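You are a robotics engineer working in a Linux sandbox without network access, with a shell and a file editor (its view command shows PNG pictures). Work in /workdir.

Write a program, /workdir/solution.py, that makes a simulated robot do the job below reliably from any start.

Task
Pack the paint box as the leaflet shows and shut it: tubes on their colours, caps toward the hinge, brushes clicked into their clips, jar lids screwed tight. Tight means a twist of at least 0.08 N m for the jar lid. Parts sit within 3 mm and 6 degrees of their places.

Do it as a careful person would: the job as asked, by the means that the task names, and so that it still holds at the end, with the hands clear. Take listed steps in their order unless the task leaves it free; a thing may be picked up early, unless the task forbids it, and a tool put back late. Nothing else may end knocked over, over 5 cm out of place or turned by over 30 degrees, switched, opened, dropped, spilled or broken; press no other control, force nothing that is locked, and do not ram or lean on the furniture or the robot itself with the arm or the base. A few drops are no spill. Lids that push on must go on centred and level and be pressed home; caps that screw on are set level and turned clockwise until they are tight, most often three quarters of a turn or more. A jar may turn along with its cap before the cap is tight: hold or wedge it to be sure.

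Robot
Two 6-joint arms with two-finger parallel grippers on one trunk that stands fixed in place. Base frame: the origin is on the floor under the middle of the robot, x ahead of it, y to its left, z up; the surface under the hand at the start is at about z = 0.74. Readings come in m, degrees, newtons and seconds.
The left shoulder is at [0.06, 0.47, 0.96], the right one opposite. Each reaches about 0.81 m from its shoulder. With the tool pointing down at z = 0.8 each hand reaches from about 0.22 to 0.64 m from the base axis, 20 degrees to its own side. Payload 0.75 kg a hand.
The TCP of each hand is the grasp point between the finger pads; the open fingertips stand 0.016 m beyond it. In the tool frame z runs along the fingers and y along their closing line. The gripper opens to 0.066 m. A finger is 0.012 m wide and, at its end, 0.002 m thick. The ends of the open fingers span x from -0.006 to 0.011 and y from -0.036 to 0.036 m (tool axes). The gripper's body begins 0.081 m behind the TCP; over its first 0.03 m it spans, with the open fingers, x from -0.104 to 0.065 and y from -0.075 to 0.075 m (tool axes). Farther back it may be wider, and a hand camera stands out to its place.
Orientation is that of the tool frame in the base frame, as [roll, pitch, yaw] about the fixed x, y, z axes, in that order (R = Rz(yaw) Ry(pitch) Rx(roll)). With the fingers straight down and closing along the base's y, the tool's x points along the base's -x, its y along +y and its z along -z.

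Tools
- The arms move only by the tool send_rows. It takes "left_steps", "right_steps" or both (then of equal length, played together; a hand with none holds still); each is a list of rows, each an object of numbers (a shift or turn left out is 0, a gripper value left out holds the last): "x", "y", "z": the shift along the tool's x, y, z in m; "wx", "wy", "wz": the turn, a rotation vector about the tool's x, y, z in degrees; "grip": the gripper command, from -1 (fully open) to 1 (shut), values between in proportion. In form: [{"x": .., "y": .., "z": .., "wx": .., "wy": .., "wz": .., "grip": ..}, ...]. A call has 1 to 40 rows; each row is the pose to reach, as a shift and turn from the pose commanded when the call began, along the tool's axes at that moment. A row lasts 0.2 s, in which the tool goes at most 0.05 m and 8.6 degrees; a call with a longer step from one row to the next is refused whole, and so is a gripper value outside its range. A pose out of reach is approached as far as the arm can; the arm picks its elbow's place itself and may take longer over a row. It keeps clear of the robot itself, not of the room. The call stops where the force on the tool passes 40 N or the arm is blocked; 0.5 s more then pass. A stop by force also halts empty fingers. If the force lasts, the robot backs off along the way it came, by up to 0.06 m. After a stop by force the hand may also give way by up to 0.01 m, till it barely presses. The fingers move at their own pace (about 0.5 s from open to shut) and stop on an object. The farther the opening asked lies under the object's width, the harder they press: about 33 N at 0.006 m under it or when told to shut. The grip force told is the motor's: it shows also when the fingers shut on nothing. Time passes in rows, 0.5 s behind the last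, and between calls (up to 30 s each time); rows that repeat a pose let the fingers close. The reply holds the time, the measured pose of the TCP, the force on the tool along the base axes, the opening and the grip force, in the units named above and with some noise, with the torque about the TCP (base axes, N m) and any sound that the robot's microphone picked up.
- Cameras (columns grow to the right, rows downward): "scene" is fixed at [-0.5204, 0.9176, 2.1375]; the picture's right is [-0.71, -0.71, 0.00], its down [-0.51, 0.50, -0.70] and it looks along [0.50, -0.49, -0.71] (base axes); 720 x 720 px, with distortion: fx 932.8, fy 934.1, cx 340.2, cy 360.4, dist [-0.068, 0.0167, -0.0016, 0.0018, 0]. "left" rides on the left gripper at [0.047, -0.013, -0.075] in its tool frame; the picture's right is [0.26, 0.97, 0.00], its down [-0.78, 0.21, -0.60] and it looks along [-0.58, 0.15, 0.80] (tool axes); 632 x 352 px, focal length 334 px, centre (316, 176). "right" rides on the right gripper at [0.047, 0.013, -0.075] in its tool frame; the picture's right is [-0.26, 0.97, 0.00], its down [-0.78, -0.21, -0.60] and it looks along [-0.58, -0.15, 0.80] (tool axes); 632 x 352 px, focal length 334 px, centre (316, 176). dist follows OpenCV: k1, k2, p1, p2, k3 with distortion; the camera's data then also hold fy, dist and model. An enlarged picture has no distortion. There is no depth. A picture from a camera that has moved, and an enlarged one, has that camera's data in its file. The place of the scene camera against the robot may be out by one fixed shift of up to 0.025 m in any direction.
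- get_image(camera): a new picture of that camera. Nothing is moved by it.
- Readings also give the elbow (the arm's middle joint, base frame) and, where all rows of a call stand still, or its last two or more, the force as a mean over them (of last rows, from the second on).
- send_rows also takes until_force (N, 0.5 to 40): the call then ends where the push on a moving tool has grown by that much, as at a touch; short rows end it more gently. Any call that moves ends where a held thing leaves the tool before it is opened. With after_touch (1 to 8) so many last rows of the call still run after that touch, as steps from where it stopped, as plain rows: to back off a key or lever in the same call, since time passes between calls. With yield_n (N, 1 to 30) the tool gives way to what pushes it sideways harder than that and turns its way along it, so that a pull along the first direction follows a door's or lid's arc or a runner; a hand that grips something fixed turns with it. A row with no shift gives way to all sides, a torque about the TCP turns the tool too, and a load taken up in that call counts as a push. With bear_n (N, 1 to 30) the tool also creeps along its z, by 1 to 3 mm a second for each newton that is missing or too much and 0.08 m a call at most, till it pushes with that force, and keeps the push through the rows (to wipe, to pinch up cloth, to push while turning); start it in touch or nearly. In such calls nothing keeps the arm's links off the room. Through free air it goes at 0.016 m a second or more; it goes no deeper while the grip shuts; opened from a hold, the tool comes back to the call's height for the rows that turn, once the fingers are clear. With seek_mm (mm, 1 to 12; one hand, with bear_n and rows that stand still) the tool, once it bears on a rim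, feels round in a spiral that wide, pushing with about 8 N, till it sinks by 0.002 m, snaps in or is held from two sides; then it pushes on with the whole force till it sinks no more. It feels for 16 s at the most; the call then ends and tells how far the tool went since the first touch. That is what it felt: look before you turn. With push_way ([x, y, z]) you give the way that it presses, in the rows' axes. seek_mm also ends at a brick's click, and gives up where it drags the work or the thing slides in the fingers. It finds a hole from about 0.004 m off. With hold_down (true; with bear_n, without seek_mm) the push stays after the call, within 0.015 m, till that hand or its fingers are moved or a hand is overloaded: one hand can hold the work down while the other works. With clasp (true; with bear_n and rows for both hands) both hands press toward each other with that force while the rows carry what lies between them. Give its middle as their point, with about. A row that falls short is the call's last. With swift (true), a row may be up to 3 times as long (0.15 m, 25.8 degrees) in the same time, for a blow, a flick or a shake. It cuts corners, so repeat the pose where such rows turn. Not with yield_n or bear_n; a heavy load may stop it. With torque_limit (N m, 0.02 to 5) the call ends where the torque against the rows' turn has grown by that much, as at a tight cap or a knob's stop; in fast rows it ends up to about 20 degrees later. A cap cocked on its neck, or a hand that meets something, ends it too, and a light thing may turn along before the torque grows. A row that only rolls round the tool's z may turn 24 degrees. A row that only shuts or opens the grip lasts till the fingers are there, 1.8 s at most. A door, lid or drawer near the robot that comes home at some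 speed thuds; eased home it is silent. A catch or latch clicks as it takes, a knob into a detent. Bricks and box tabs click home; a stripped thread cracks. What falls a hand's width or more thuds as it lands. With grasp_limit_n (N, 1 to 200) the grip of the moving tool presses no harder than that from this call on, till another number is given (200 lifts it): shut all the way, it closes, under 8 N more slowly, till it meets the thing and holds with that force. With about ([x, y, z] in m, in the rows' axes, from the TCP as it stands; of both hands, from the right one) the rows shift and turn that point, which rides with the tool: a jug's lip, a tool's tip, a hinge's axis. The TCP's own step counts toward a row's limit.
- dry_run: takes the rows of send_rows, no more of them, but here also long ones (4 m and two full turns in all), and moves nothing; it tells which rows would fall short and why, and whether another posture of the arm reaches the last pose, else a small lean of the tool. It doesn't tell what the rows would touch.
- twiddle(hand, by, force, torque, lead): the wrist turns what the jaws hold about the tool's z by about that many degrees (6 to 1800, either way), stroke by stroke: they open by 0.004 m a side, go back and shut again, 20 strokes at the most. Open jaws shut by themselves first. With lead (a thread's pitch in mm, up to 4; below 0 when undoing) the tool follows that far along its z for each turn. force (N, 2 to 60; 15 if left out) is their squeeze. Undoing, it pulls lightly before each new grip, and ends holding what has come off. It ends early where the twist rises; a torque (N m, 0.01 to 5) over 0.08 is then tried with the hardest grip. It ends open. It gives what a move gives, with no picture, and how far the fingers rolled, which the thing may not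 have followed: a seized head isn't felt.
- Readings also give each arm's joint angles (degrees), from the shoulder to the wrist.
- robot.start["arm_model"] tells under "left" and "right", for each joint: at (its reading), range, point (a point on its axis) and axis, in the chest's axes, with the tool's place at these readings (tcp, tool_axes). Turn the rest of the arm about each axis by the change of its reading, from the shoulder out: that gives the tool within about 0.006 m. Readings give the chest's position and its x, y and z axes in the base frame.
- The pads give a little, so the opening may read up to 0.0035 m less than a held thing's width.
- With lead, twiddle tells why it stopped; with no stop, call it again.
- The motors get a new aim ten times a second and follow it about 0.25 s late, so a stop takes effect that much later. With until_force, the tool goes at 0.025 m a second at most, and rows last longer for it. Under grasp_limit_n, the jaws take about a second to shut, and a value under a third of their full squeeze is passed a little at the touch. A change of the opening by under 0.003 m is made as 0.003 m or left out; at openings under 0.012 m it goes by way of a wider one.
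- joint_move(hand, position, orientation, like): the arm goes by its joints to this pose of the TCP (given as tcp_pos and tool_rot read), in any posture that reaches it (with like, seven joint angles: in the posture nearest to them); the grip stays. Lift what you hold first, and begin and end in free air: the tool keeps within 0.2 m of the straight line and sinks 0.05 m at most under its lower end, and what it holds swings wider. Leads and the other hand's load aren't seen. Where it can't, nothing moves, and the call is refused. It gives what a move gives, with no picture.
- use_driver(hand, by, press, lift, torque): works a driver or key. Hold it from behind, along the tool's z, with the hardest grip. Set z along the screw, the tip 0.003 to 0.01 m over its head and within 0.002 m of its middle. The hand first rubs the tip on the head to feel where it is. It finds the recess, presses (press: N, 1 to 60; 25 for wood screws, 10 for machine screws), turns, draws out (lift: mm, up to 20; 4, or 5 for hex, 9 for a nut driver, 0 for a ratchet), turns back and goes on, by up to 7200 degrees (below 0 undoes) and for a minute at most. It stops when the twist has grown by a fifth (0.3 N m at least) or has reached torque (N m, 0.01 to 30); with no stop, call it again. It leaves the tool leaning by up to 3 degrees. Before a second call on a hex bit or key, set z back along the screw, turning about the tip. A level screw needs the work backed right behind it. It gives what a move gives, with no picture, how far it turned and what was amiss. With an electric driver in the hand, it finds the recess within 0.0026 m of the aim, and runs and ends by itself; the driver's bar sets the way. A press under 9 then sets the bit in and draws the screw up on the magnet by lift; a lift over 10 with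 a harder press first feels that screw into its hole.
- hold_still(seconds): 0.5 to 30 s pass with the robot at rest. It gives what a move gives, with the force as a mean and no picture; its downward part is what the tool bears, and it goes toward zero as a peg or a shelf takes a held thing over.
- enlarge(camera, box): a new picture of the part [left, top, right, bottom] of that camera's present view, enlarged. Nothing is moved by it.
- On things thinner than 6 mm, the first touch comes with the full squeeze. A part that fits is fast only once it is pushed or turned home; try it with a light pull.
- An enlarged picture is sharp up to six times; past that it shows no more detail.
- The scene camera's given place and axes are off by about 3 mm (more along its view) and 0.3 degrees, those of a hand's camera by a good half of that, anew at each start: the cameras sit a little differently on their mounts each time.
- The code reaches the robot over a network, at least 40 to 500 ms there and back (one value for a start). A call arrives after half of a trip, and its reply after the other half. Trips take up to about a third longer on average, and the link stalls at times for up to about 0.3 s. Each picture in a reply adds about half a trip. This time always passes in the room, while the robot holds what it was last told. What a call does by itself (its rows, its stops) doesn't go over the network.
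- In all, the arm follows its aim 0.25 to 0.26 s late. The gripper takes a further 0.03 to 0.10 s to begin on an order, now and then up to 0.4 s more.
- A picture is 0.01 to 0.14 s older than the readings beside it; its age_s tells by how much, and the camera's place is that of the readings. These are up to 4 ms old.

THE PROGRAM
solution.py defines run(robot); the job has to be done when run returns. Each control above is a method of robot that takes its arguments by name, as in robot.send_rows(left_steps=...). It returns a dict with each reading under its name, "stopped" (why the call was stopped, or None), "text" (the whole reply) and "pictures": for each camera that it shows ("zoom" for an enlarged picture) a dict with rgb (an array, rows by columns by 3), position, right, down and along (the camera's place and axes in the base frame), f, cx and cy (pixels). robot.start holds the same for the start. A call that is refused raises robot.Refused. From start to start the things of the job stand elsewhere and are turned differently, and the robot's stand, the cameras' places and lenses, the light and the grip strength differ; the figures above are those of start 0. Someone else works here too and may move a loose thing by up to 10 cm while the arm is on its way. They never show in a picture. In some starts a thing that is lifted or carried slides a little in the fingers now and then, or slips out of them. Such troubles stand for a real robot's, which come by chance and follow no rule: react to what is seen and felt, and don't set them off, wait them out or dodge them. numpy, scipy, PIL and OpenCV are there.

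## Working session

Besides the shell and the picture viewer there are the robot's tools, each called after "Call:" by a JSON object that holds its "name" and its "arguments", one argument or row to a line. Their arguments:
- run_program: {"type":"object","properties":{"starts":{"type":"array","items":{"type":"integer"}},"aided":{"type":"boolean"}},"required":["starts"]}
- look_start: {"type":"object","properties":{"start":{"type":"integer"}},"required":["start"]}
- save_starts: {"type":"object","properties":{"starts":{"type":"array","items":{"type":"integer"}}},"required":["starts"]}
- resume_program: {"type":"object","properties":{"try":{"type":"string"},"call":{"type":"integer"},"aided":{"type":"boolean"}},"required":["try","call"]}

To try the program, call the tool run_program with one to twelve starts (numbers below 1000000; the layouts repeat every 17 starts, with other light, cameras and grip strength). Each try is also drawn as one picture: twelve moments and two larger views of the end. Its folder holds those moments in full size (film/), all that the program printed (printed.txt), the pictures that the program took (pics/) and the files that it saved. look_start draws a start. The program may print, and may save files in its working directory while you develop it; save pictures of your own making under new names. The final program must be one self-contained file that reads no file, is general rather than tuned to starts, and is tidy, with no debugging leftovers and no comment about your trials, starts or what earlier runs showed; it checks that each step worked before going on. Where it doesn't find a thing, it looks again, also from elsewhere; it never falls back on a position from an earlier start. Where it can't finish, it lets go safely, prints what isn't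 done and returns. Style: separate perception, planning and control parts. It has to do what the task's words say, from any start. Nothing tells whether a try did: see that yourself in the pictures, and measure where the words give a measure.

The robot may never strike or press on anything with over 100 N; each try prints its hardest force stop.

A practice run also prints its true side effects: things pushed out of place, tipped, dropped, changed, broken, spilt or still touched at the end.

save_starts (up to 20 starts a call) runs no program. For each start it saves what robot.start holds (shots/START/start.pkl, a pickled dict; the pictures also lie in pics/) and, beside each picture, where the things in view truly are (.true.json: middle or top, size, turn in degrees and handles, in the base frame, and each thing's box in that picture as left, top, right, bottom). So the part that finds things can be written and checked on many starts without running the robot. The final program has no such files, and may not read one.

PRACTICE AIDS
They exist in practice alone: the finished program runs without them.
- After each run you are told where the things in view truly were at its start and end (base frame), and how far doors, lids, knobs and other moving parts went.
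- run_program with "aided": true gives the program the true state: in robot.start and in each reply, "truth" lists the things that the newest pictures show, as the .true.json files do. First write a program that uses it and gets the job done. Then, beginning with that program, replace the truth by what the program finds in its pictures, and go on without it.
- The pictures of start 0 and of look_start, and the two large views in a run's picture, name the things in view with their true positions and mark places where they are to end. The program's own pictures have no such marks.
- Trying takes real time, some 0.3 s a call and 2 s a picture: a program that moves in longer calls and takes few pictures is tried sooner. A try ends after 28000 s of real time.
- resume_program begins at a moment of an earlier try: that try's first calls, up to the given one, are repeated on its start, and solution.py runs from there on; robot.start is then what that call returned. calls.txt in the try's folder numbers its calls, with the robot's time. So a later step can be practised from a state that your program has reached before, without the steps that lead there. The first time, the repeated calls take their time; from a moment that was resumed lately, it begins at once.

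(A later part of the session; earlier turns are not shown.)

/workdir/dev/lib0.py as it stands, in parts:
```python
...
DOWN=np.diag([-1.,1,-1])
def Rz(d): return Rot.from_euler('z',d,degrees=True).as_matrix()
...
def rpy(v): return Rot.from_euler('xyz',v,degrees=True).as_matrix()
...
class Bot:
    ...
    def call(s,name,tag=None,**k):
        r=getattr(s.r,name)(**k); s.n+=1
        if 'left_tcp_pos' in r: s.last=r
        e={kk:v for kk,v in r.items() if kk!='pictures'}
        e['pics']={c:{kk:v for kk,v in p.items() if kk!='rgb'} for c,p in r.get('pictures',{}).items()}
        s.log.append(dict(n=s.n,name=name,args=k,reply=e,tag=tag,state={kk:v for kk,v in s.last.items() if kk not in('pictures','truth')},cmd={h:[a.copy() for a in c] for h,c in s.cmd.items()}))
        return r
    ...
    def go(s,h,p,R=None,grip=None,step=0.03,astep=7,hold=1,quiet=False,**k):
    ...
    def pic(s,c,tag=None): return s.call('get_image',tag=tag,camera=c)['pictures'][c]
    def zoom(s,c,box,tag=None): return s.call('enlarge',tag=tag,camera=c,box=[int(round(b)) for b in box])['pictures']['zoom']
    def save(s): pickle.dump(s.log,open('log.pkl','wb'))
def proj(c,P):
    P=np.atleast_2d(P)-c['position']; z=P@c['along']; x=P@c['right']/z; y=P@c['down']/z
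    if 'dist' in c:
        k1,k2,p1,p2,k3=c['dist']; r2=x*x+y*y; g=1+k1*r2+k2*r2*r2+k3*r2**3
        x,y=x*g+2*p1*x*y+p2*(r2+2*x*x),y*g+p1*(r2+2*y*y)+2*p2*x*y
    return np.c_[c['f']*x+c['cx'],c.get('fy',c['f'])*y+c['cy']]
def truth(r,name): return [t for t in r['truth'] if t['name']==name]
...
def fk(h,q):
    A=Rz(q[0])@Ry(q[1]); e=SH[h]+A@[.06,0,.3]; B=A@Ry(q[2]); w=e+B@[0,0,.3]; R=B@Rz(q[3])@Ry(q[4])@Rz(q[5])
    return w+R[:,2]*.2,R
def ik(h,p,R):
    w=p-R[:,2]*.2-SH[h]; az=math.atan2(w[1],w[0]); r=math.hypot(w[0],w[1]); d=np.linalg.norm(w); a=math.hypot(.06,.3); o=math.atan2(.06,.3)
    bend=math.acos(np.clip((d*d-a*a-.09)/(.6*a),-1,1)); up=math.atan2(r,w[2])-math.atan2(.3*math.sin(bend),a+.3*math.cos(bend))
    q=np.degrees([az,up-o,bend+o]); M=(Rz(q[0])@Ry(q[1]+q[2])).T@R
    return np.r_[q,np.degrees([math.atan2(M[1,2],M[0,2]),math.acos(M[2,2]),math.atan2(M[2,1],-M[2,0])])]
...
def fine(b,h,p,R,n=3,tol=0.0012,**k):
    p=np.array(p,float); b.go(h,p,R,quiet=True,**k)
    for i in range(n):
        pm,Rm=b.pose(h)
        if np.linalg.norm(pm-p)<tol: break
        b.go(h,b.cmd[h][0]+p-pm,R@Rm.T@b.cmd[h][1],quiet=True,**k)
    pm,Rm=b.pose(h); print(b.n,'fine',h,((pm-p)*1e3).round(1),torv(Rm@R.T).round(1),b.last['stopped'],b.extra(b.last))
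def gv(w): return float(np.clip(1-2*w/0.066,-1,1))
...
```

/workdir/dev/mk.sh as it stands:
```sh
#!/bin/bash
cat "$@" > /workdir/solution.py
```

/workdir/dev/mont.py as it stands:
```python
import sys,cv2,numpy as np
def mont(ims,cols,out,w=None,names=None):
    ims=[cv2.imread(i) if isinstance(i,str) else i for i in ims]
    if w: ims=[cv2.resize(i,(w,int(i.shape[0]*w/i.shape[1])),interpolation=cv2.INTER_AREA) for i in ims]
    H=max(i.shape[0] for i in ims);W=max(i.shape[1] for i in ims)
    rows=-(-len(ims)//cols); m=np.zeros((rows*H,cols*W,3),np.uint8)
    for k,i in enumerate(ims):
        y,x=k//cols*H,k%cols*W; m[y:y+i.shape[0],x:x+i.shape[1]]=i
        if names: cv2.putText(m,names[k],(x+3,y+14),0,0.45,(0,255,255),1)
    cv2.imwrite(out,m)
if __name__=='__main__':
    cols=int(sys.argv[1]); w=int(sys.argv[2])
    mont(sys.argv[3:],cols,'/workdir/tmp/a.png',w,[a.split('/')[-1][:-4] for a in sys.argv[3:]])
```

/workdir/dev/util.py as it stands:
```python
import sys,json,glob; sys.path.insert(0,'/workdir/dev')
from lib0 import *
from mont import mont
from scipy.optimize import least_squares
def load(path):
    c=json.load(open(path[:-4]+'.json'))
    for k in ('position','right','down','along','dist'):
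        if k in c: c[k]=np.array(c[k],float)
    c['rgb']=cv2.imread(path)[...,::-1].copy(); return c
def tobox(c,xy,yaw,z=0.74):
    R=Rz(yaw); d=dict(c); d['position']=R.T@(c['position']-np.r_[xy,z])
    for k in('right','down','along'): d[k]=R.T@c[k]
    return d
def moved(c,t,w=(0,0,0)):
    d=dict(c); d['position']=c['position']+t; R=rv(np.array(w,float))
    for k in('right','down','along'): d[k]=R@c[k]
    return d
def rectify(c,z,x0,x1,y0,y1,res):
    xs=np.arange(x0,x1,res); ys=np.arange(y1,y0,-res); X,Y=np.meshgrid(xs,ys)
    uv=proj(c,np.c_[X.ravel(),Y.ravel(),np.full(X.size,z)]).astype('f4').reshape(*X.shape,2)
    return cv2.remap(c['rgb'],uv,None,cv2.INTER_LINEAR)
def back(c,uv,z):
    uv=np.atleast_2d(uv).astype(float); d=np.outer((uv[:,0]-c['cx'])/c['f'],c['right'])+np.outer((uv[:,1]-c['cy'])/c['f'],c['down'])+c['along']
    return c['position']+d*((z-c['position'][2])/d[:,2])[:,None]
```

Call:
{"name": "run_program", "arguments": {
  "starts": [13],
  "aided": true
}}

```text
start 13: the program ran to its end; ended at 43 s after 30 calls; force stops 0; side effects: none; picture: runs/007_start13/film.png
truly, at the start (base frame, m): paint box middle [0.413, 0.006, 0.758], turned -89.0 degrees; white paint tube middle [0.367, 0.29, 0.749], turned 102.0 degrees; yellow paint tube middle [0.272, 0.49, 0.749], turned -59.0 degrees; orange paint tube middle [0.504, 0.395, 0.749], turned 123.0 degrees; red paint tube middle [0.265, 0.23, 0.749], turned -160.0 degrees; purple paint tube middle [0.398, 0.429, 0.749], turned -14.0 degrees; blue paint tube middle [0.619, 0.219, 0.749], turned 68.0 degrees; green paint tube middle [0.24, 0.051, 0.749], turned -6.0 degrees; wax jar middle [0.55, -0.387, 0.758], turned -94.0 degrees; wax jar middle [0.556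, -0.242, 0.758], turned 142.0 degrees; tack tin middle [0.23, -0.218, 0.759], turned 148.0 degrees; red paint brush middle [0.38, -0.29, 0.756], turned -4.0 degrees; blue paint brush middle [0.384, -0.223, 0.756], turned -4.0 degrees; black paint brush middle [0.382, -0.257, 0.757], turned -4.0 degrees; jar lid middle [0.237, -0.3, 0.745], turned -121.0 degrees; jar lid middle [0.455, -0.535, 0.745], turned 85.0 degrees
truly, at the end (base frame, m): paint box middle [0.607, 0.088, 0.758], turned -137.0 degrees; white paint tube middle [0.367, 0.29, 0.749], turned 102.0 degrees; yellow paint tube middle [0.272, 0.49, 0.749], turned -59.0 degrees; orange paint tube middle [0.504, 0.395, 0.749], turned 123.0 degrees; red paint tube middle [0.265, 0.23, 0.749], turned -160.0 degrees; purple paint tube middle [0.398, 0.429, 0.749], turned -14.0 degrees; blue paint tube middle [0.663, 0.266, 0.749], turned 48.0 degrees; green paint tube middle [0.24, 0.051, 0.749], turned -6.0 degrees; wax jar middle [0.556, -0.242, 0.758], turned 142.0 degrees; tack tin middle [0.23, -0.218, 0.759], turned 148.0 degrees; red paint brush middle [0.38, -0.29, 0.756], turned -4.0 degrees; blue paint brush middle [0.384, -0.223, 0.756], turned -4.0 degrees; black paint brush middle [0.382, -0.257, 0.757], turned -4.0 degrees; jar lid middle [0.237, -0.3, 0.745], turned -121.0 degrees; jar lid middle [0.455, -0.535, 0.745], turned 85.0 degrees; paint box lid middle [0.722, -0.037, 0.879], turned to 105.0 degrees (shut 0.0, open 105.0)
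truly, parts that move: paint box lid turns from 0 (shut) to 105 (open) degrees: 105 at the start, 105 to 105 on the way, 105 at the end
4 fine left [ 0.4  0.6 -0.5] [ 0.  -0.2 -0.1] None []
6 fine left [-0.1  0.3  0.8] [0.3 0.  0. ] None []
7 left cmd [0.4167 0.0548 0.7703] err mm [ 0.6 -0.6 10.4] rot [ 0.3 -0.2 -0.1] F [-1.2, 1.1, 12.8] T [0.4, 0.43, -0.03] w 0.0353 1.8 None []
8 left cmd [0.4167 0.0548 0.7703] err mm [ 1.1 -0.9  7.8] rot [ 0.2 -0.2 -1.1] F [-1.1, 1.1, 9.1] T [0.04, 0.24, -0.3] w 0.0081 33.3 None []
(array([0.5207, 0.0244, 0.74  ]), -93.0)
10 left cmd [0.4867 0.0548 0.7703] err mm [-16.2 -10.3   0.6] rot [ 0.4  1.4 -2.2] F [-17.2, 8.7, 2.2] T [-0.04, 0.07, -0.27] w 0.0077 32.9 None []
(array([0.5747, 0.0226, 0.74  ]), -92.0)
11 left cmd [0.4867 0.0948 0.7703] err mm [-13.4 -10.9  -5.9] rot [ 0.   1.2 -2.5] F [12.0, -20.0, -0.4] T [0.03, 0.12, -0.42] w 0.0087 32.9 None []
(array([0.5746, 0.0459, 0.74  ]), -96.0)
15 left cmd [0.5038 0.1288 0.7703] err mm [-10.8  -7.6  -5.9] rot [0.1 1.3 1.4] F [-1.6, -3.2, 0.0] T [-0.16, 0.02, 0.45] w 0.0084 32.6 None []
(array([0.5883, 0.0662, 0.74  ]), -105.0)
19 left cmd [0.5315 0.1549 0.7703] err mm [-3.5  3.5 -3. ] rot [0.6 1.2 2.1] F [-17.4, 11.5, -0.1] T [-0.03, -0.03, 0.56] w 0.0093 33.2 None []
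(array([0.6084, 0.0818, 0.74  ]), -119.0)
23 left cmd [0.5665 0.1699 0.7703] err mm [-1.6  7.  -5. ] rot [0.7 1.  3. ] F [-20.2, 13.1, 0.8] T [0.06, 0.02, 0.68] w 0.0109 33.3 None []
(array([0.626 , 0.0828, 0.74  ]), -132.0)
25 left cmd [0.5665 0.1699 0.8103] err mm [ -7.1  11.  -34.1] rot [2.1 3.2 2.4] F [9.4, -3.7, -9.4] T [0.26, -0.04, 0.54] w 0.0109 32.9 None []
   truth [{'name': 'paint box', 'centre': [0.61, 0.093, 0.764], 'yaw': -134.0, 'tilt': 3}, {'name': 'paint box lid', 'centre': [0.737, -0.028, 0.876], 'now': 105.0}]
27 left cmd [0.5665 0.1699 0.7703] err mm [0.8 7.3 0.7] rot [0.9 0.9 2.2] F [4.1, 0.6, 0.9] T [0.35, 0.49, 0.48] w 0.0096 33.2 None []
28 left cmd [0.5665 0.1699 0.7703] err mm [0.2 1.9 0.9] rot [ 0.5  0.4 -0. ] F [2.5, -1.7, 2.0] T [0.13, 0.07, -0.01] w 0.0344 0.1 None []
29 left cmd [0.5665 0.1699 0.8703] err mm [ -4.8   1.9 -23.4] rot [ 1.5  2.8 -0. ] F [-3.1, 1.7, -4.9] T [-0.12, -0.25, -0.01] w 0.0347 0.1 None []
   truth [{'name': 'paint box', 'centre': [0.607, 0.088, 0.758], 'yaw': -137.0, 'tilt': 0}]
```

```bash
cd /workdir
cat > dev/e4.py <<'EOF'
def run(robot):
    b=Bot(robot); sc=robot.start['pictures']['scene']
    b.go('right',[0.25,-0.55,1.1],Rz(-60)@DOWN,quiet=True)
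    h='left'; p=np.array([.40,.22,1.05]); v=p-sc['position']; v/=np.linalg.norm(v); z=np.cross(v,[0,0,1]); z/=np.linalg.norm(z); up=np.cross(z,v)
    b.go(h,[.3,.25,1.1],quiet=True)
    u=proj(sc,p-z*.10)[0]
    for k,(x,y) in enumerate(((-up,np.cross(z,-up)),(v,np.cross(z,v)))):
        R=np.c_[x,y,z]; fine(b,h,p,R,n=2)
        for g in ((-1,) if k==0 else (-1,gv(.034),1)):
            b.go(h,b.cmd[h][0],grip=g,hold=4,quiet=True)
            b.zoom('scene',[u[0]-85,u[1]-85,u[0]+85,u[1]+85],'grip')
    b.go(h,[.3,.25,1.0],DOWN,grip=-1,quiet=True)
    def look(h,name,dirs):
        t=truth(robot.start,name)[0]; c=np.array(t['centre'])
        for yaw,hh in dirs:
            b.go(h,c+[0,0,hh],Rz((t['yaw']+yaw+90)%180-90 if yaw is not None else 0)@DOWN,quiet=True); pic=b.pic(h,name)
            t=truth(b.last,name)[0] if truth(b.last,name) else t; c=np.array(t['centre']); u=proj(pic,c)[0]
            w=(200 if 'tube' in name else 316 if 'brush' in name else 140); b.zoom(h,np.clip([u[0]-w,u[1]-w*.557,u[0]+w,u[1]+w*.557],0,[632,352,632,352]),name)
    look('left','purple paint tube',((0,.06),(90,.06)))
    look('left','white paint tube',((0,.06),(90,.06)))
    look('right','wax jar',((0,.06),(45,.06)))
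    look('right','tack tin',((0,.06),(90,.06)))
    look('right','jar lid',((0,.05),))
    look('right','black paint brush',((0,.09),(90,.09),(45,.12)))
    b.save()
EOF
dev/mk.sh dev/lib0.py dev/e4.py
```

```text
(no output)
```

Call:
{"name": "run_program", "arguments": {
  "starts": [13],
  "aided": true
}}

```text
start 13: the program crashed; ended at 37 s after 26 calls; force stops 0; side effects: none; picture: runs/008_start13/film.png
truly, at the start (base frame, m): paint box middle [0.413, 0.006, 0.758], turned -89.0 degrees; white paint tube middle [0.367, 0.29, 0.749], turned 102.0 degrees; yellow paint tube middle [0.272, 0.49, 0.749], turned -59.0 degrees; orange paint tube middle [0.504, 0.395, 0.749], turned 123.0 degrees; red paint tube middle [0.265, 0.23, 0.749], turned -160.0 degrees; purple paint tube middle [0.398, 0.429, 0.749], turned -14.0 degrees; blue paint tube middle [0.619, 0.219, 0.749], turned 68.0 degrees; green paint tube middle [0.24, 0.051, 0.749], turned -6.0 degrees; wax jar middle [0.55, -0.387, 0.758], turned -94.0 degrees; wax jar middle [0.556, -0.242, 0.758], turned 142.0 degrees; tack tin middle [0.23, -0.218, 0.759], turned 148.0 degrees; red paint brush middle [0.38, -0.29, 0.756], turned -4.0 degrees; blue paint brush middle [0.384, -0.223, 0.756], turned -4.0 degrees; black paint brush middle [0.382, -0.257, 0.757], turned -4.0 degrees; jar lid middle [0.237, -0.3, 0.745], turned -121.0 degrees; jar lid middle [0.455, -0.535, 0.745], turned 85.0 degrees
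truly, at the end (base frame, m): paint box middle [0.413, 0.006, 0.758], turned -89.0 degrees; white paint tube middle [0.367, 0.29, 0.749], turned 102.0 degrees; yellow paint tube middle [0.272, 0.49, 0.749], turned -59.0 degrees; orange paint tube middle [0.504, 0.395, 0.749], turned 123.0 degrees; red paint tube middle [0.265, 0.23, 0.749], turned -160.0 degrees; purple paint tube middle [0.398, 0.429, 0.749], turned -14.0 degrees; blue paint tube middle [0.619, 0.219, 0.749], turned 68.0 degrees; green paint tube middle [0.24, 0.051, 0.749], turned -6.0 degrees; wax jar middle [0.55, -0.387, 0.758], turned -94.0 degrees; wax jar middle [0.556, -0.242, 0.758], turned 142.0 degrees; tack tin middle [0.23, -0.218, 0.759], turned 148.0 degrees; red paint brush middle [0.38, -0.29, 0.756], turned -4.0 degrees; blue paint brush middle [0.384, -0.223, 0.756], turned -4.0 degrees; black paint brush middle [0.382, -0.257, 0.757], turned -4.0 degrees; jar lid middle [0.237, -0.3, 0.745], turned -121.0 degrees; jar lid middle [0.455, -0.535, 0.745], turned 85.0 degrees
5 fine left [-25.6   6.2  20.3] [11.4 18.1  0.9] None ["left hand out of reach, approached as far as the arm can: row 1 (row 1: the arm can't take that pose from this posture; short by 0.007 m and 5.0 degrees)"]
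10 fine left [-21.6 -14.7 -24. ] [ 0.3  0.1 -0.1] None []
Traceback (most recent call last):
  File "solution.py", line 105, in run
    look('left','white paint tube',((0,.06),(90,.06)))
    ~~~~^^^^^^^^^^^^^^^^^^^^^^^^^^^^^^^^^^^^^^^^^^^^^^
  File "solution.py", line 103, in look
    w=(200 if 'tube' in name else 316 if 'brush' in name else 140); b.zoom(h,np.clip([u[0]-w,u[1]-w*.557,u[0]+w,u[1]+w*.557],0,[632,352,632,352]),name)
                                                                    ~~~~~~^^^^^^^^^^^^^^^^^^^^^^^^^^^^^^^^^^^^^^^^^^^^^^^^^^^^^^^^^^^^^^^^^^^^^^^^^^^^^
  File "solution.py", line 48, in zoom
    def zoom(s,c,box,tag=None): return s.call('enlarge',tag=tag,camera=c,box=[int(round(b)) for b in box])['pictures']['zoom']
                                       ~~~~~~^^^^^^^^^^^^^^^^^^^^^^^^^^^^^^^^^^^^^^^^^^^^^^^^^^^^^^^^^^^^^
  File "solution.py", line 17, in call
    r=getattr(s.r,name)(**k); s.n+=1
Refused: the box must be [left, top, right, bottom]
```

```bash
cd /workdir && cat > tmp/t.py <<'EOF'
exec(open('/workdir/dev/util.py').read())
d=sorted(glob.glob('runs/*_start13'))[-1]; print(d)
log=pickle.load(open(d+'/log.pkl','rb')); fs=sorted(glob.glob(d+'/pics/*_zoom.png')); ims=[]
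for e,f in zip([e for e in log if e['tag']=='grip'],fs):
    c=load(f); st=e['state']; p=np.array(st['left_tcp_pos']); R=rpy(st['left_tool_rot']); ax=0 if not ims else 1
    A,Z=np.meshgrid(np.arange(-.14,.14,.0004),np.arange(-.25,.04,.0004)); P=p+A.reshape(-1,1)*R[:,ax]+Z.reshape(-1,1)*R[:,2]
    im=cv2.remap(c['rgb'][...,::-1].copy(),proj(c,P).astype('f4').reshape(*A.shape,2),None,1); im=(255*(im/255.)**.6).astype('u1')
    im[::50]=im[::50]//2+np.array([0,100,0],'u1'); im[:,::50]=im[:,::50]//2+np.array([0,100,0],'u1'); ims.append(im)
mont(ims,2,'tmp/a.png'); mont(fs[4:],3,'tmp/b.png',names=[f[-12:] for f in fs[4:]])
EOF
python3 tmp/t.py
```

```text
runs/008_start13Traceback (most recent call last):
  File "/workdir/tmp/t.py", line 3, in <module>
    log=pickle.load(open(d+'/log.pkl','rb')); fs=sorted(glob.glob(d+'/pics/*_zoom.png')); ims=[]
                    ~~~~^^^^^^^^^^^^^^^^^^^
FileNotFoundError: [Errno 2] No such file or directory: 'runs/008_start13/log.pkl'
```

View /workdir/tmp/a.png

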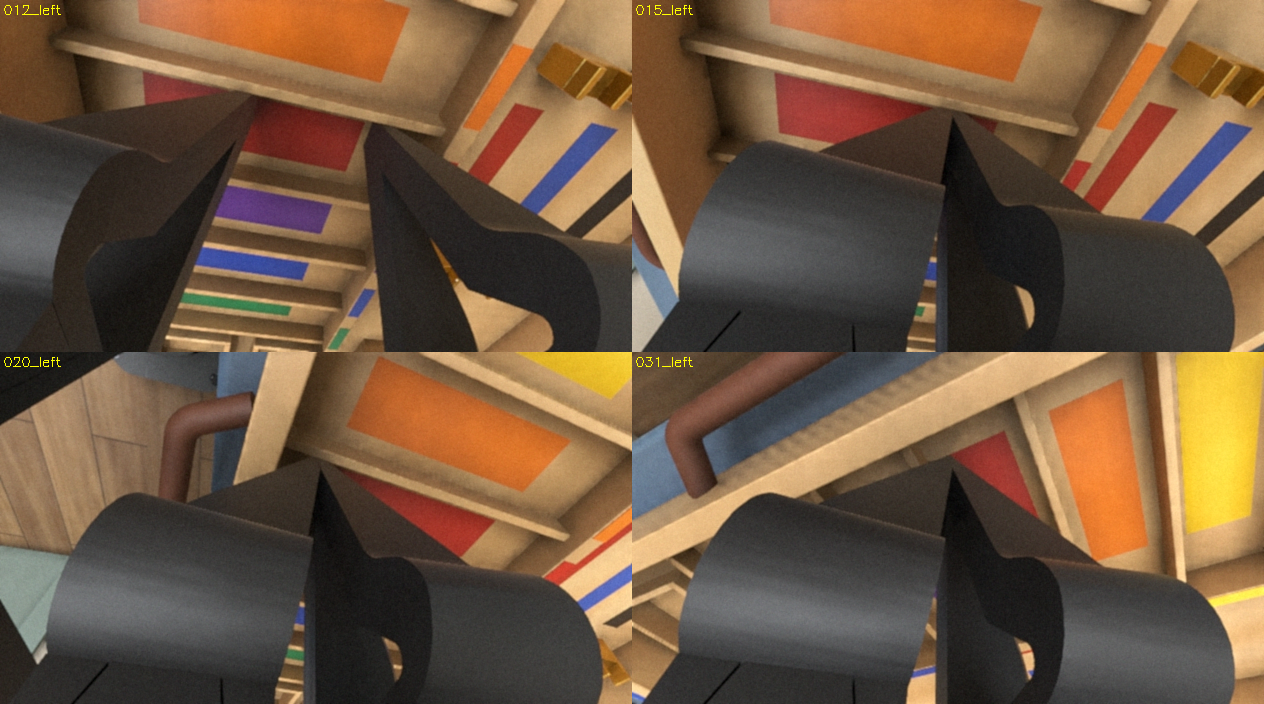

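View /workdir/tmp/b.png

```text
The path /workdir/tmp/b.png does not exist. Please provide a valid path.
```

```bash
cd /workdir && sed -i 's/R=np.c_\[x,y,z\]; fine(b,h,p,R,n=2)/R=np.c_[x,y,z]; b.jm(h,p,R)/; s/b.go(h,\[.3,.25,1.0\],DOWN,grip=-1,quiet=True)/b.jm(h,[.3,.25,1.0],DOWN,like=[50,20,0,80,0,80,50]); b.go(h,[.3,.25,1.0],grip=-1,hold=3); b.save()/' dev/e4.py && dev/mk.sh dev/lib0.py dev/e4.py
```

```text
(no output)
```

Call:
{"name": "run_program", "arguments": {
  "starts": [13],
  "aided": true
}}

```text
start 13: the program ran to its end; ended at 69 s after 50 calls; force stops 0; side effects: none; picture: runs/009_start13/film.png
truly, at the start (base frame, m): paint box middle [0.413, 0.006, 0.758], turned -89.0 degrees; white paint tube middle [0.367, 0.29, 0.749], turned 102.0 degrees; yellow paint tube middle [0.272, 0.49, 0.749], turned -59.0 degrees; orange paint tube middle [0.504, 0.395, 0.749], turned 123.0 degrees; red paint tube middle [0.265, 0.23, 0.749], turned -160.0 degrees; purple paint tube middle [0.398, 0.429, 0.749], turned -14.0 degrees; blue paint tube middle [0.619, 0.219, 0.749], turned 68.0 degrees; green paint tube middle [0.24, 0.051, 0.749], turned -6.0 degrees; wax jar middle [0.55, -0.387, 0.758], turned -94.0 degrees; wax jar middle [0.556, -0.242, 0.758], turned 142.0 degrees; tack tin middle [0.23, -0.218, 0.759], turned 148.0 degrees; red paint brush middle [0.38, -0.29, 0.756], turned -4.0 degrees; blue paint brush middle [0.384, -0.223, 0.756], turned -4.0 degrees; black paint brush middle [0.382, -0.257, 0.757], turned -4.0 degrees; jar lid middle [0.237, -0.3, 0.745], turned -121.0 degrees; jar lid middle [0.455, -0.535, 0.745], turned 85.0 degrees
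truly, at the end (base frame, m): paint box middle [0.413, 0.006, 0.758], turned -89.0 degrees; white paint tube middle [0.367, 0.29, 0.749], turned 102.0 degrees; yellow paint tube middle [0.272, 0.49, 0.749], turned -59.0 degrees; orange paint tube middle [0.504, 0.395, 0.749], turned 123.0 degrees; red paint tube middle [0.265, 0.23, 0.749], turned -160.0 degrees; purple paint tube middle [0.398, 0.429, 0.749], turned -14.0 degrees; blue paint tube middle [0.619, 0.219, 0.749], turned 68.0 degrees; green paint tube middle [0.24, 0.051, 0.749], turned -6.0 degrees; wax jar middle [0.55, -0.387, 0.758], turned -94.0 degrees; wax jar middle [0.556, -0.242, 0.758], turned 142.0 degrees; tack tin middle [0.23, -0.218, 0.759], turned 148.0 degrees; red paint brush middle [0.38, -0.29, 0.756], turned -4.0 degrees; blue paint brush middle [0.384, -0.223, 0.756], turned -4.0 degrees; black paint brush middle [0.382, -0.257, 0.757], turned -4.0 degrees; jar lid middle [0.237, -0.3, 0.745], turned -121.0 degrees; jar lid middle [0.455, -0.535, 0.745], turned 85.0 degrees
3 left jm [0.4  0.22 1.05] err mm [  1.9  -1.4 -11.6] rot [ 0.9  1.7 -0.1] [37.0, -7.4, 0.0, 144.5, 2.1, -45.1, 29.5] None []
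6 left jm [0.4  0.22 1.05] err mm [  1.3  -1.4 -10.6] rot [ 0.8  1.5 -0.3] [37.1, -7.4, 0.0, 144.6, 2.0, -45.5, -60.5] None []
13 left jm [0.3  0.25 1.  ] err mm [-1.8  2.3 -5. ] rot [ 0.5  0.5 -0.2] [42.4, -4.9, 0.0, 108.3, 0.0, 77.4, 42.2] None []
14 left cmd [0.3  0.25 1.  ] err mm [-2.3  1.8 -4.9] rot [ 0.5  0.6 -0.2] F [0.9, -1.1, 0.8] T [0.1, 0.03, 0.01] w 0.066 0.0 None []
```

```bash
cd /workdir && python3 tmp/t.py
```

```text
runs/009_start13
```

View /workdir/tmp/a.png

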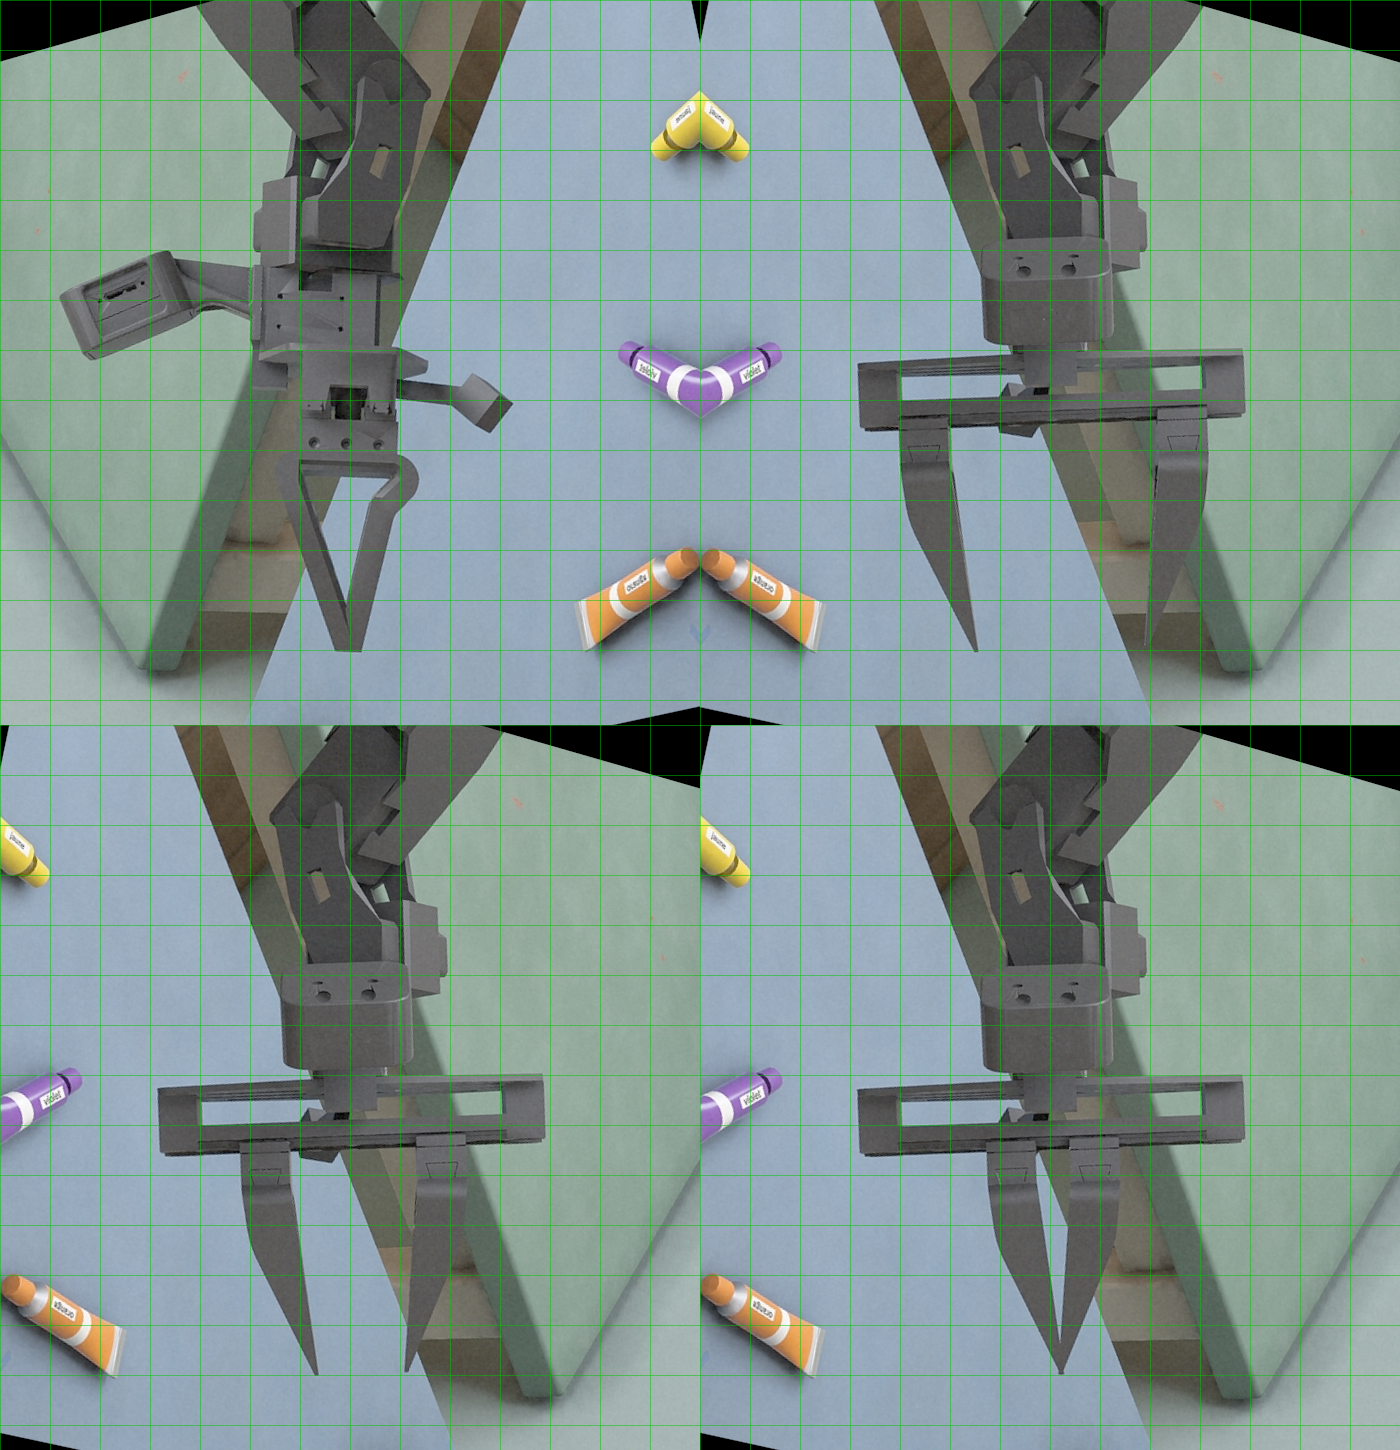

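View /workdir/tmp/b.png

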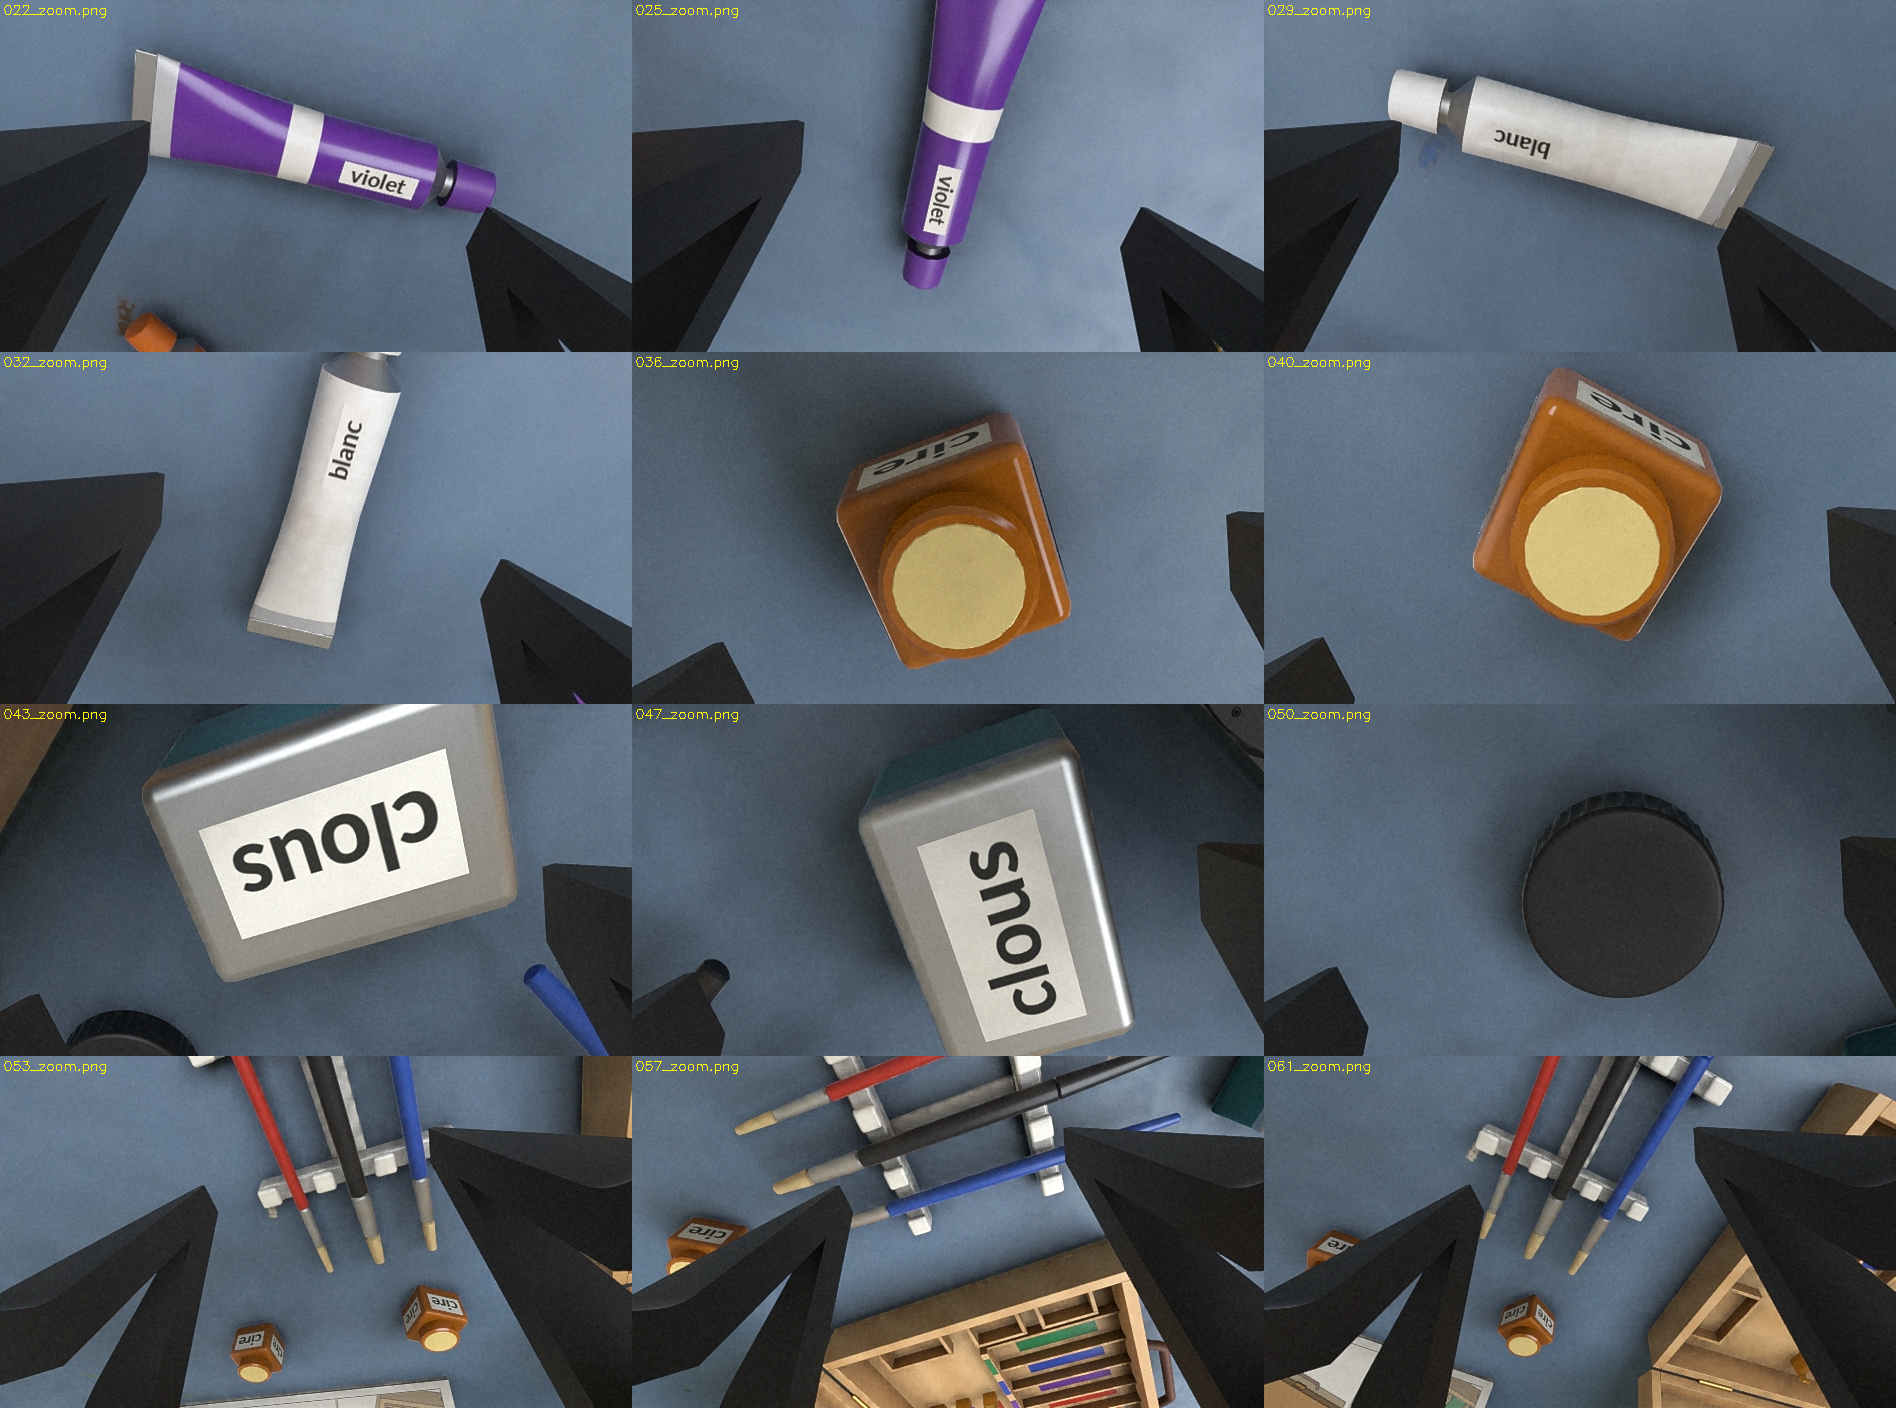

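```bash
cd /workdir
cat > dev/e5.py <<'EOF'
def run(robot):
    b=Bot(robot)
    for h,p in(('left',[.29,.05,.86]),('right',[.36,-.1,.86])):
        b.go(h,np.array(p)+[0,0,.06],DOWN,quiet=True); b.go(h,p,quiet=True)
        for k in range(5): b.call('hold_still',tag=('creep',h),seconds=.5+k*.5)
        q=ik(h,*b.cmd[h])
        for j,st in ((0,.12),(1,.4),(2,.25),(4,.2),(5,.25)) if h=='left' else ((0,.12),(1,.4),(2,.25)):
            for d in [1]*5+[-1]*11+[1]*6:
                q[j]+=d*st; b.go(h,*fk(h,q),hold=0,quiet=True,tag=('step',h,j))
        b.go(h,np.array(p)+[0,0,.06],DOWN,quiet=True)
        for k in range(5): b.call('hold_still',tag=('creep',h),seconds=.5+k*.5)
        b.go(h,[.25,.5 if h=='left' else -.5,1.05],quiet=True)
    b.save()
EOF
dev/mk.sh dev/lib0.py dev/e5.py; cat > tmp/t.py <<'EOF'
exec(open('/workdir/dev/util.py').read())
d=sorted(glob.glob('runs/*_start12'))[-1]; log=pickle.load(open(d+'/log.pkl','rb')); G={}
for e in log:
    if e['tag']:
        h=e['tag'][1]; st=e['state']; qm=ik(h,np.array(st[h+'_tcp_pos']),rpy(st[h+'_tool_rot'])); G.setdefault(e['tag'],[]).append((ik(h,*e['cmd'][h]),qm,st))
for t,v in G.items():
    print(t)
    if t[0]=='creep':
        for c,m,st in v: print('  ',st['time'],(c-m).round(2),st[t[1]+'_tcp_pos'],st[t[1]+'_mean force'])
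    else:
        j=t[2]; print('  c',' '.join('%5.2f'%(c[j]-v[0][1][j]) for c,m,s in v)); print('  m',' '.join('%5.2f'%(m[j]-v[0][1][j]) for c,m,s in v))
EOF
```

```text
(no output)
```

Call:
{"name": "run_program", "arguments": {
  "starts": [12]
}}

```text
start 12: the program ran to its end; ended at 198 s after 204 calls; force stops 0; side effects: none; picture: runs/010_start12/film.png
truly, at the start (base frame, m): paint box middle [0.365, 0.074, 0.758], turned -88.0 degrees; white paint tube middle [0.475, 0.276, 0.749], turned 85.0 degrees; yellow paint tube middle [0.418, 0.38, 0.749], turned 34.0 degrees; orange paint tube middle [0.67, 0.205, 0.749], turned 138.0 degrees; red paint tube middle [0.273, 0.345, 0.749], turned 79.0 degrees; purple paint tube middle [0.316, 0.284, 0.749], turned 91.0 degrees; blue paint tube middle [0.37, 0.542, 0.749], turned 99.0 degrees; green paint tube middle [0.27, 0.489, 0.749], turned 177.0 degrees; wax jar middle [0.538, -0.27, 0.758], turned -81.0 degrees; wax jar middle [0.32, -0.278, 0.758], turned -111.0 degrees; tack tin middle [0.412, -0.335, 0.759], turned 166.0 degrees; red paint brush middle [0.397, -0.199, 0.756], turned 9.0 degrees; blue paint brush middle [0.386, -0.133, 0.756], turned 9.0 degrees; black paint brush middle [0.392, -0.166, 0.757], turned 9.0 degrees; jar lid middle [0.285, -0.334, 0.745], turned 3.0 degrees; jar lid middle [0.241, -0.255, 0.745], turned 28.0 degrees
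truly, at the end (base frame, m): paint box middle [0.365, 0.074, 0.758], turned -88.0 degrees; white paint tube middle [0.475, 0.276, 0.749], turned 85.0 degrees; yellow paint tube middle [0.418, 0.38, 0.749], turned 34.0 degrees; orange paint tube middle [0.67, 0.205, 0.749], turned 138.0 degrees; red paint tube middle [0.273, 0.345, 0.749], turned 79.0 degrees; purple paint tube middle [0.316, 0.284, 0.749], turned 91.0 degrees; blue paint tube middle [0.37, 0.542, 0.749], turned 99.0 degrees; green paint tube middle [0.27, 0.489, 0.749], turned 177.0 degrees; wax jar middle [0.538, -0.27, 0.758], turned -81.0 degrees; wax jar middle [0.32, -0.278, 0.758], turned -111.0 degrees; tack tin middle [0.412, -0.335, 0.759], turned 166.0 degrees; red paint brush middle [0.397, -0.199, 0.756], turned 9.0 degrees; blue paint brush middle [0.386, -0.133, 0.756], turned 9.0 degrees; black paint brush middle [0.392, -0.166, 0.757], turned 9.0 degrees; jar lid middle [0.285, -0.334, 0.745], turned 3.0 degrees; jar lid middle [0.241, -0.255, 0.745], turned 28.0 degrees
```

```bash
cd /workdir && python3 tmp/t.py
```

```text
('creep', 'left')
   4.8 [ 0.1   0.12  0.94 -0.3  -1.14  0.22] [0.2908, 0.0487, 0.8655] [0.46, -0.71, 3.54]
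   6.4 [ 0.08  0.1   0.91 -0.2  -1.14  0.06] [0.2906, 0.0488, 0.8652] [0.25, -0.07, 3.51]
   8.5 [ 0.11  0.05  0.89 -0.25 -1.16  0.11] [0.2904, 0.049, 0.8647] [0.28, 0.59, 3.15]
   11.0 [ 0.12  0.01  0.78 -0.25 -1.01  0.12] [0.2903, 0.0491, 0.8638] [-0.31, 1.02, 2.83]
   14.1 [ 0.14 -0.06  0.8  -0.31 -1.04  0.17] [0.2902, 0.0492, 0.8633] [-0.51, 1.46, 2.39]
   103.1 [ 0.01 -1.61 -0.52 -0.32 -0.09 -0.01] [0.2888, 0.0542, 0.904] [0.02, -0.26, -5.69]
   104.7 [-0.03 -1.57 -0.45 -0.27 -0.12 -0.06] [0.2891, 0.054, 0.9047] [0.21, -1.1, -5.23]
   106.8 [-0.04 -1.52 -0.34 -0.32 -0.15 -0.07] [0.2896, 0.0537, 0.9057] [0.7, -1.99, -4.5]
   109.3 [-0.03 -1.41 -0.38 -0.36 -0.08 -0.04] [0.2897, 0.0536, 0.9064] [1.08, -2.88, -3.86]
   112.4 [-0.07 -1.31 -0.35 -0.31 -0.11 -0.1 ] [0.2899, 0.0536, 0.9073] [1.66, -3.28, -3.45]
('step', 'left', 0)
  c  0.21  0.33  0.45  0.57  0.69  0.57  0.45  0.33  0.21  0.09 -0.03 -0.15 -0.27 -0.39 -0.51 -0.63 -0.51 -0.39 -0.27 -0.15 -0.03  0.09
  m  0.00  0.06  0.28  0.38  0.50  0.53  0.53  0.53  0.44  0.22  0.15  0.02 -0.17 -0.36 -0.45 -0.52 -0.58 -0.58 -0.52 -0.40 -0.19 -0.09
('step', 'left', 1)
  c  0.23  0.63  1.03  1.43  1.83  1.43  1.03  0.63  0.23 -0.17 -0.57 -0.97 -1.37 -1.77 -2.17 -2.57 -2.17 -1.77 -1.37 -0.97 -0.57 -0.17
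  m  0.00  0.05  0.59  0.98  1.42  1.42  1.45  1.45  1.44  1.42  1.35  1.17  0.49  0.31 -0.03 -0.65 -0.66 -0.68 -0.68 -0.70 -0.67 -0.66
('step', 'left', 2)
  c  0.15  0.40  0.65  0.90  1.15  0.90  0.65  0.40  0.15 -0.10 -0.35 -0.60 -0.85 -1.10 -1.35 -1.60 -1.35 -1.10 -0.85 -0.60 -0.35 -0.10
  m  0.00  0.17  0.25  0.41  0.81  0.82  0.72  0.24 -0.01 -0.08 -0.25 -0.51 -0.66 -0.91 -1.01 -1.53 -1.61 -1.57 -1.51 -1.22 -0.83 -0.59
('step', 'left', 4)
  c -0.31 -0.11  0.09  0.29  0.49  0.29  0.09 -0.11 -0.31 -0.51 -0.71 -0.91 -1.11 -1.31 -1.51 -1.71 -1.51 -1.31 -1.11 -0.91 -0.71 -0.51
  m  0.00  0.16  0.24  0.51  0.93  1.01  0.70  0.67  0.69  0.37  0.37  0.26 -0.61 -0.53 -0.81 -0.81 -0.79 -0.93 -0.44 -0.44 -0.32  0.01
('step', 'left', 5)
  c  0.23  0.48  0.73  0.98  1.23  0.98  0.73  0.48  0.23 -0.02 -0.27 -0.52 -0.77 -1.02 -1.27 -1.52 -1.27 -1.02 -0.77 -0.52 -0.27 -0.02
  m  0.00  0.29  0.29  0.55  0.75  0.77  0.78  0.38  0.34  0.11 -0.28 -0.28 -0.68 -1.08 -1.19 -1.62 -1.62 -1.28 -1.33 -1.09 -1.08 -0.19
('creep', 'right')
   120.4 [-0.06  0.66  0.51  0.02 -1.03 -0.07] [0.3599, -0.0994, 0.8679] [1.38, 2.0, 4.28]
   122.0 [-0.04  0.6   0.48 -0.   -1.08 -0.04] [0.3597, -0.0998, 0.8673] [0.89, 1.61, 3.87]
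   124.1 [-0.04  0.64  0.35 -0.   -0.99 -0.04] [0.3595, -0.1001, 0.867] [0.22, 0.68, 3.52]
   126.7 [ 0.01  0.53  0.37 -0.02 -1.05  0.01] [0.3596, -0.1005, 0.8662] [-0.1, 0.07, 3.06]
   129.7 [-0.01  0.53  0.25 -0.02 -0.92 -0.01] [0.3593, -0.1006, 0.8656] [-0.69, -0.43, 2.62]
   184.5 [ 0.03 -1.74 -0.16 -0.03 -0.58  0.46] [0.3574, -0.1034, 0.9048] [-0.78, -0.43, -6.07]
   186.1 [ 0.06 -1.73 -0.05 -0.09 -0.63  0.51] [0.3577, -0.1031, 0.9055] [-0.19, -0.29, -5.62]
   188.1 [ 0.06 -1.65  0.03 -0.08 -0.64  0.4 ] [0.358, -0.1028, 0.9065] [0.48, 0.98, -5.1]
   190.7 [ 0.06 -1.63  0.2  -0.07 -0.69  0.4 ] [0.3585, -0.1023, 0.9075] [0.66, 0.93, -4.54]
   193.8 [ 0.07 -1.52  0.2  -0.05 -0.66  0.4 ] [0.3587, -0.1022, 0.9084] [1.1, 1.67, -4.1]
('step', 'right', 0)
  c  0.08  0.20  0.32  0.44  0.56  0.44  0.32  0.20  0.08 -0.04 -0.16 -0.28 -0.40 -0.52 -0.64 -0.76 -0.64 -0.52 -0.40 -0.28 -0.16 -0.04
  m  0.00  0.03  0.15  0.36  0.56  0.57  0.40  0.26  0.14  0.17  0.10 -0.23 -0.39 -0.40 -0.53 -0.58 -0.58 -0.55 -0.54 -0.47 -0.38 -0.26
('step', 'right', 1)
  c  0.67  1.07  1.47  1.87  2.27  1.87  1.47  1.07  0.67  0.27 -0.13 -0.53 -0.93 -1.33 -1.73 -2.13 -1.73 -1.33 -0.93 -0.53 -0.13  0.27
  m  0.00  0.52  0.86  1.37  1.75  1.79  1.80  1.79  1.82  1.80  1.61  1.44  0.92  0.52  0.11 -0.46 -0.47 -0.45 -0.46 -0.48 -0.48 -0.45
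('step', 'right', 2)
  c  0.21  0.46  0.71  0.96  1.21  0.96  0.71  0.46  0.21 -0.04 -0.29 -0.54 -0.79 -1.04 -1.29 -1.54 -1.29 -1.04 -0.79 -0.54 -0.29 -0.04
  m  0.00  0.09  0.10  0.60  0.71  0.64  0.63  0.59  0.54  0.22 -0.08 -0.24 -0.36 -0.74 -0.80 -1.25 -1.20 -1.20 -1.27 -0.83 -0.79 -0.13
```

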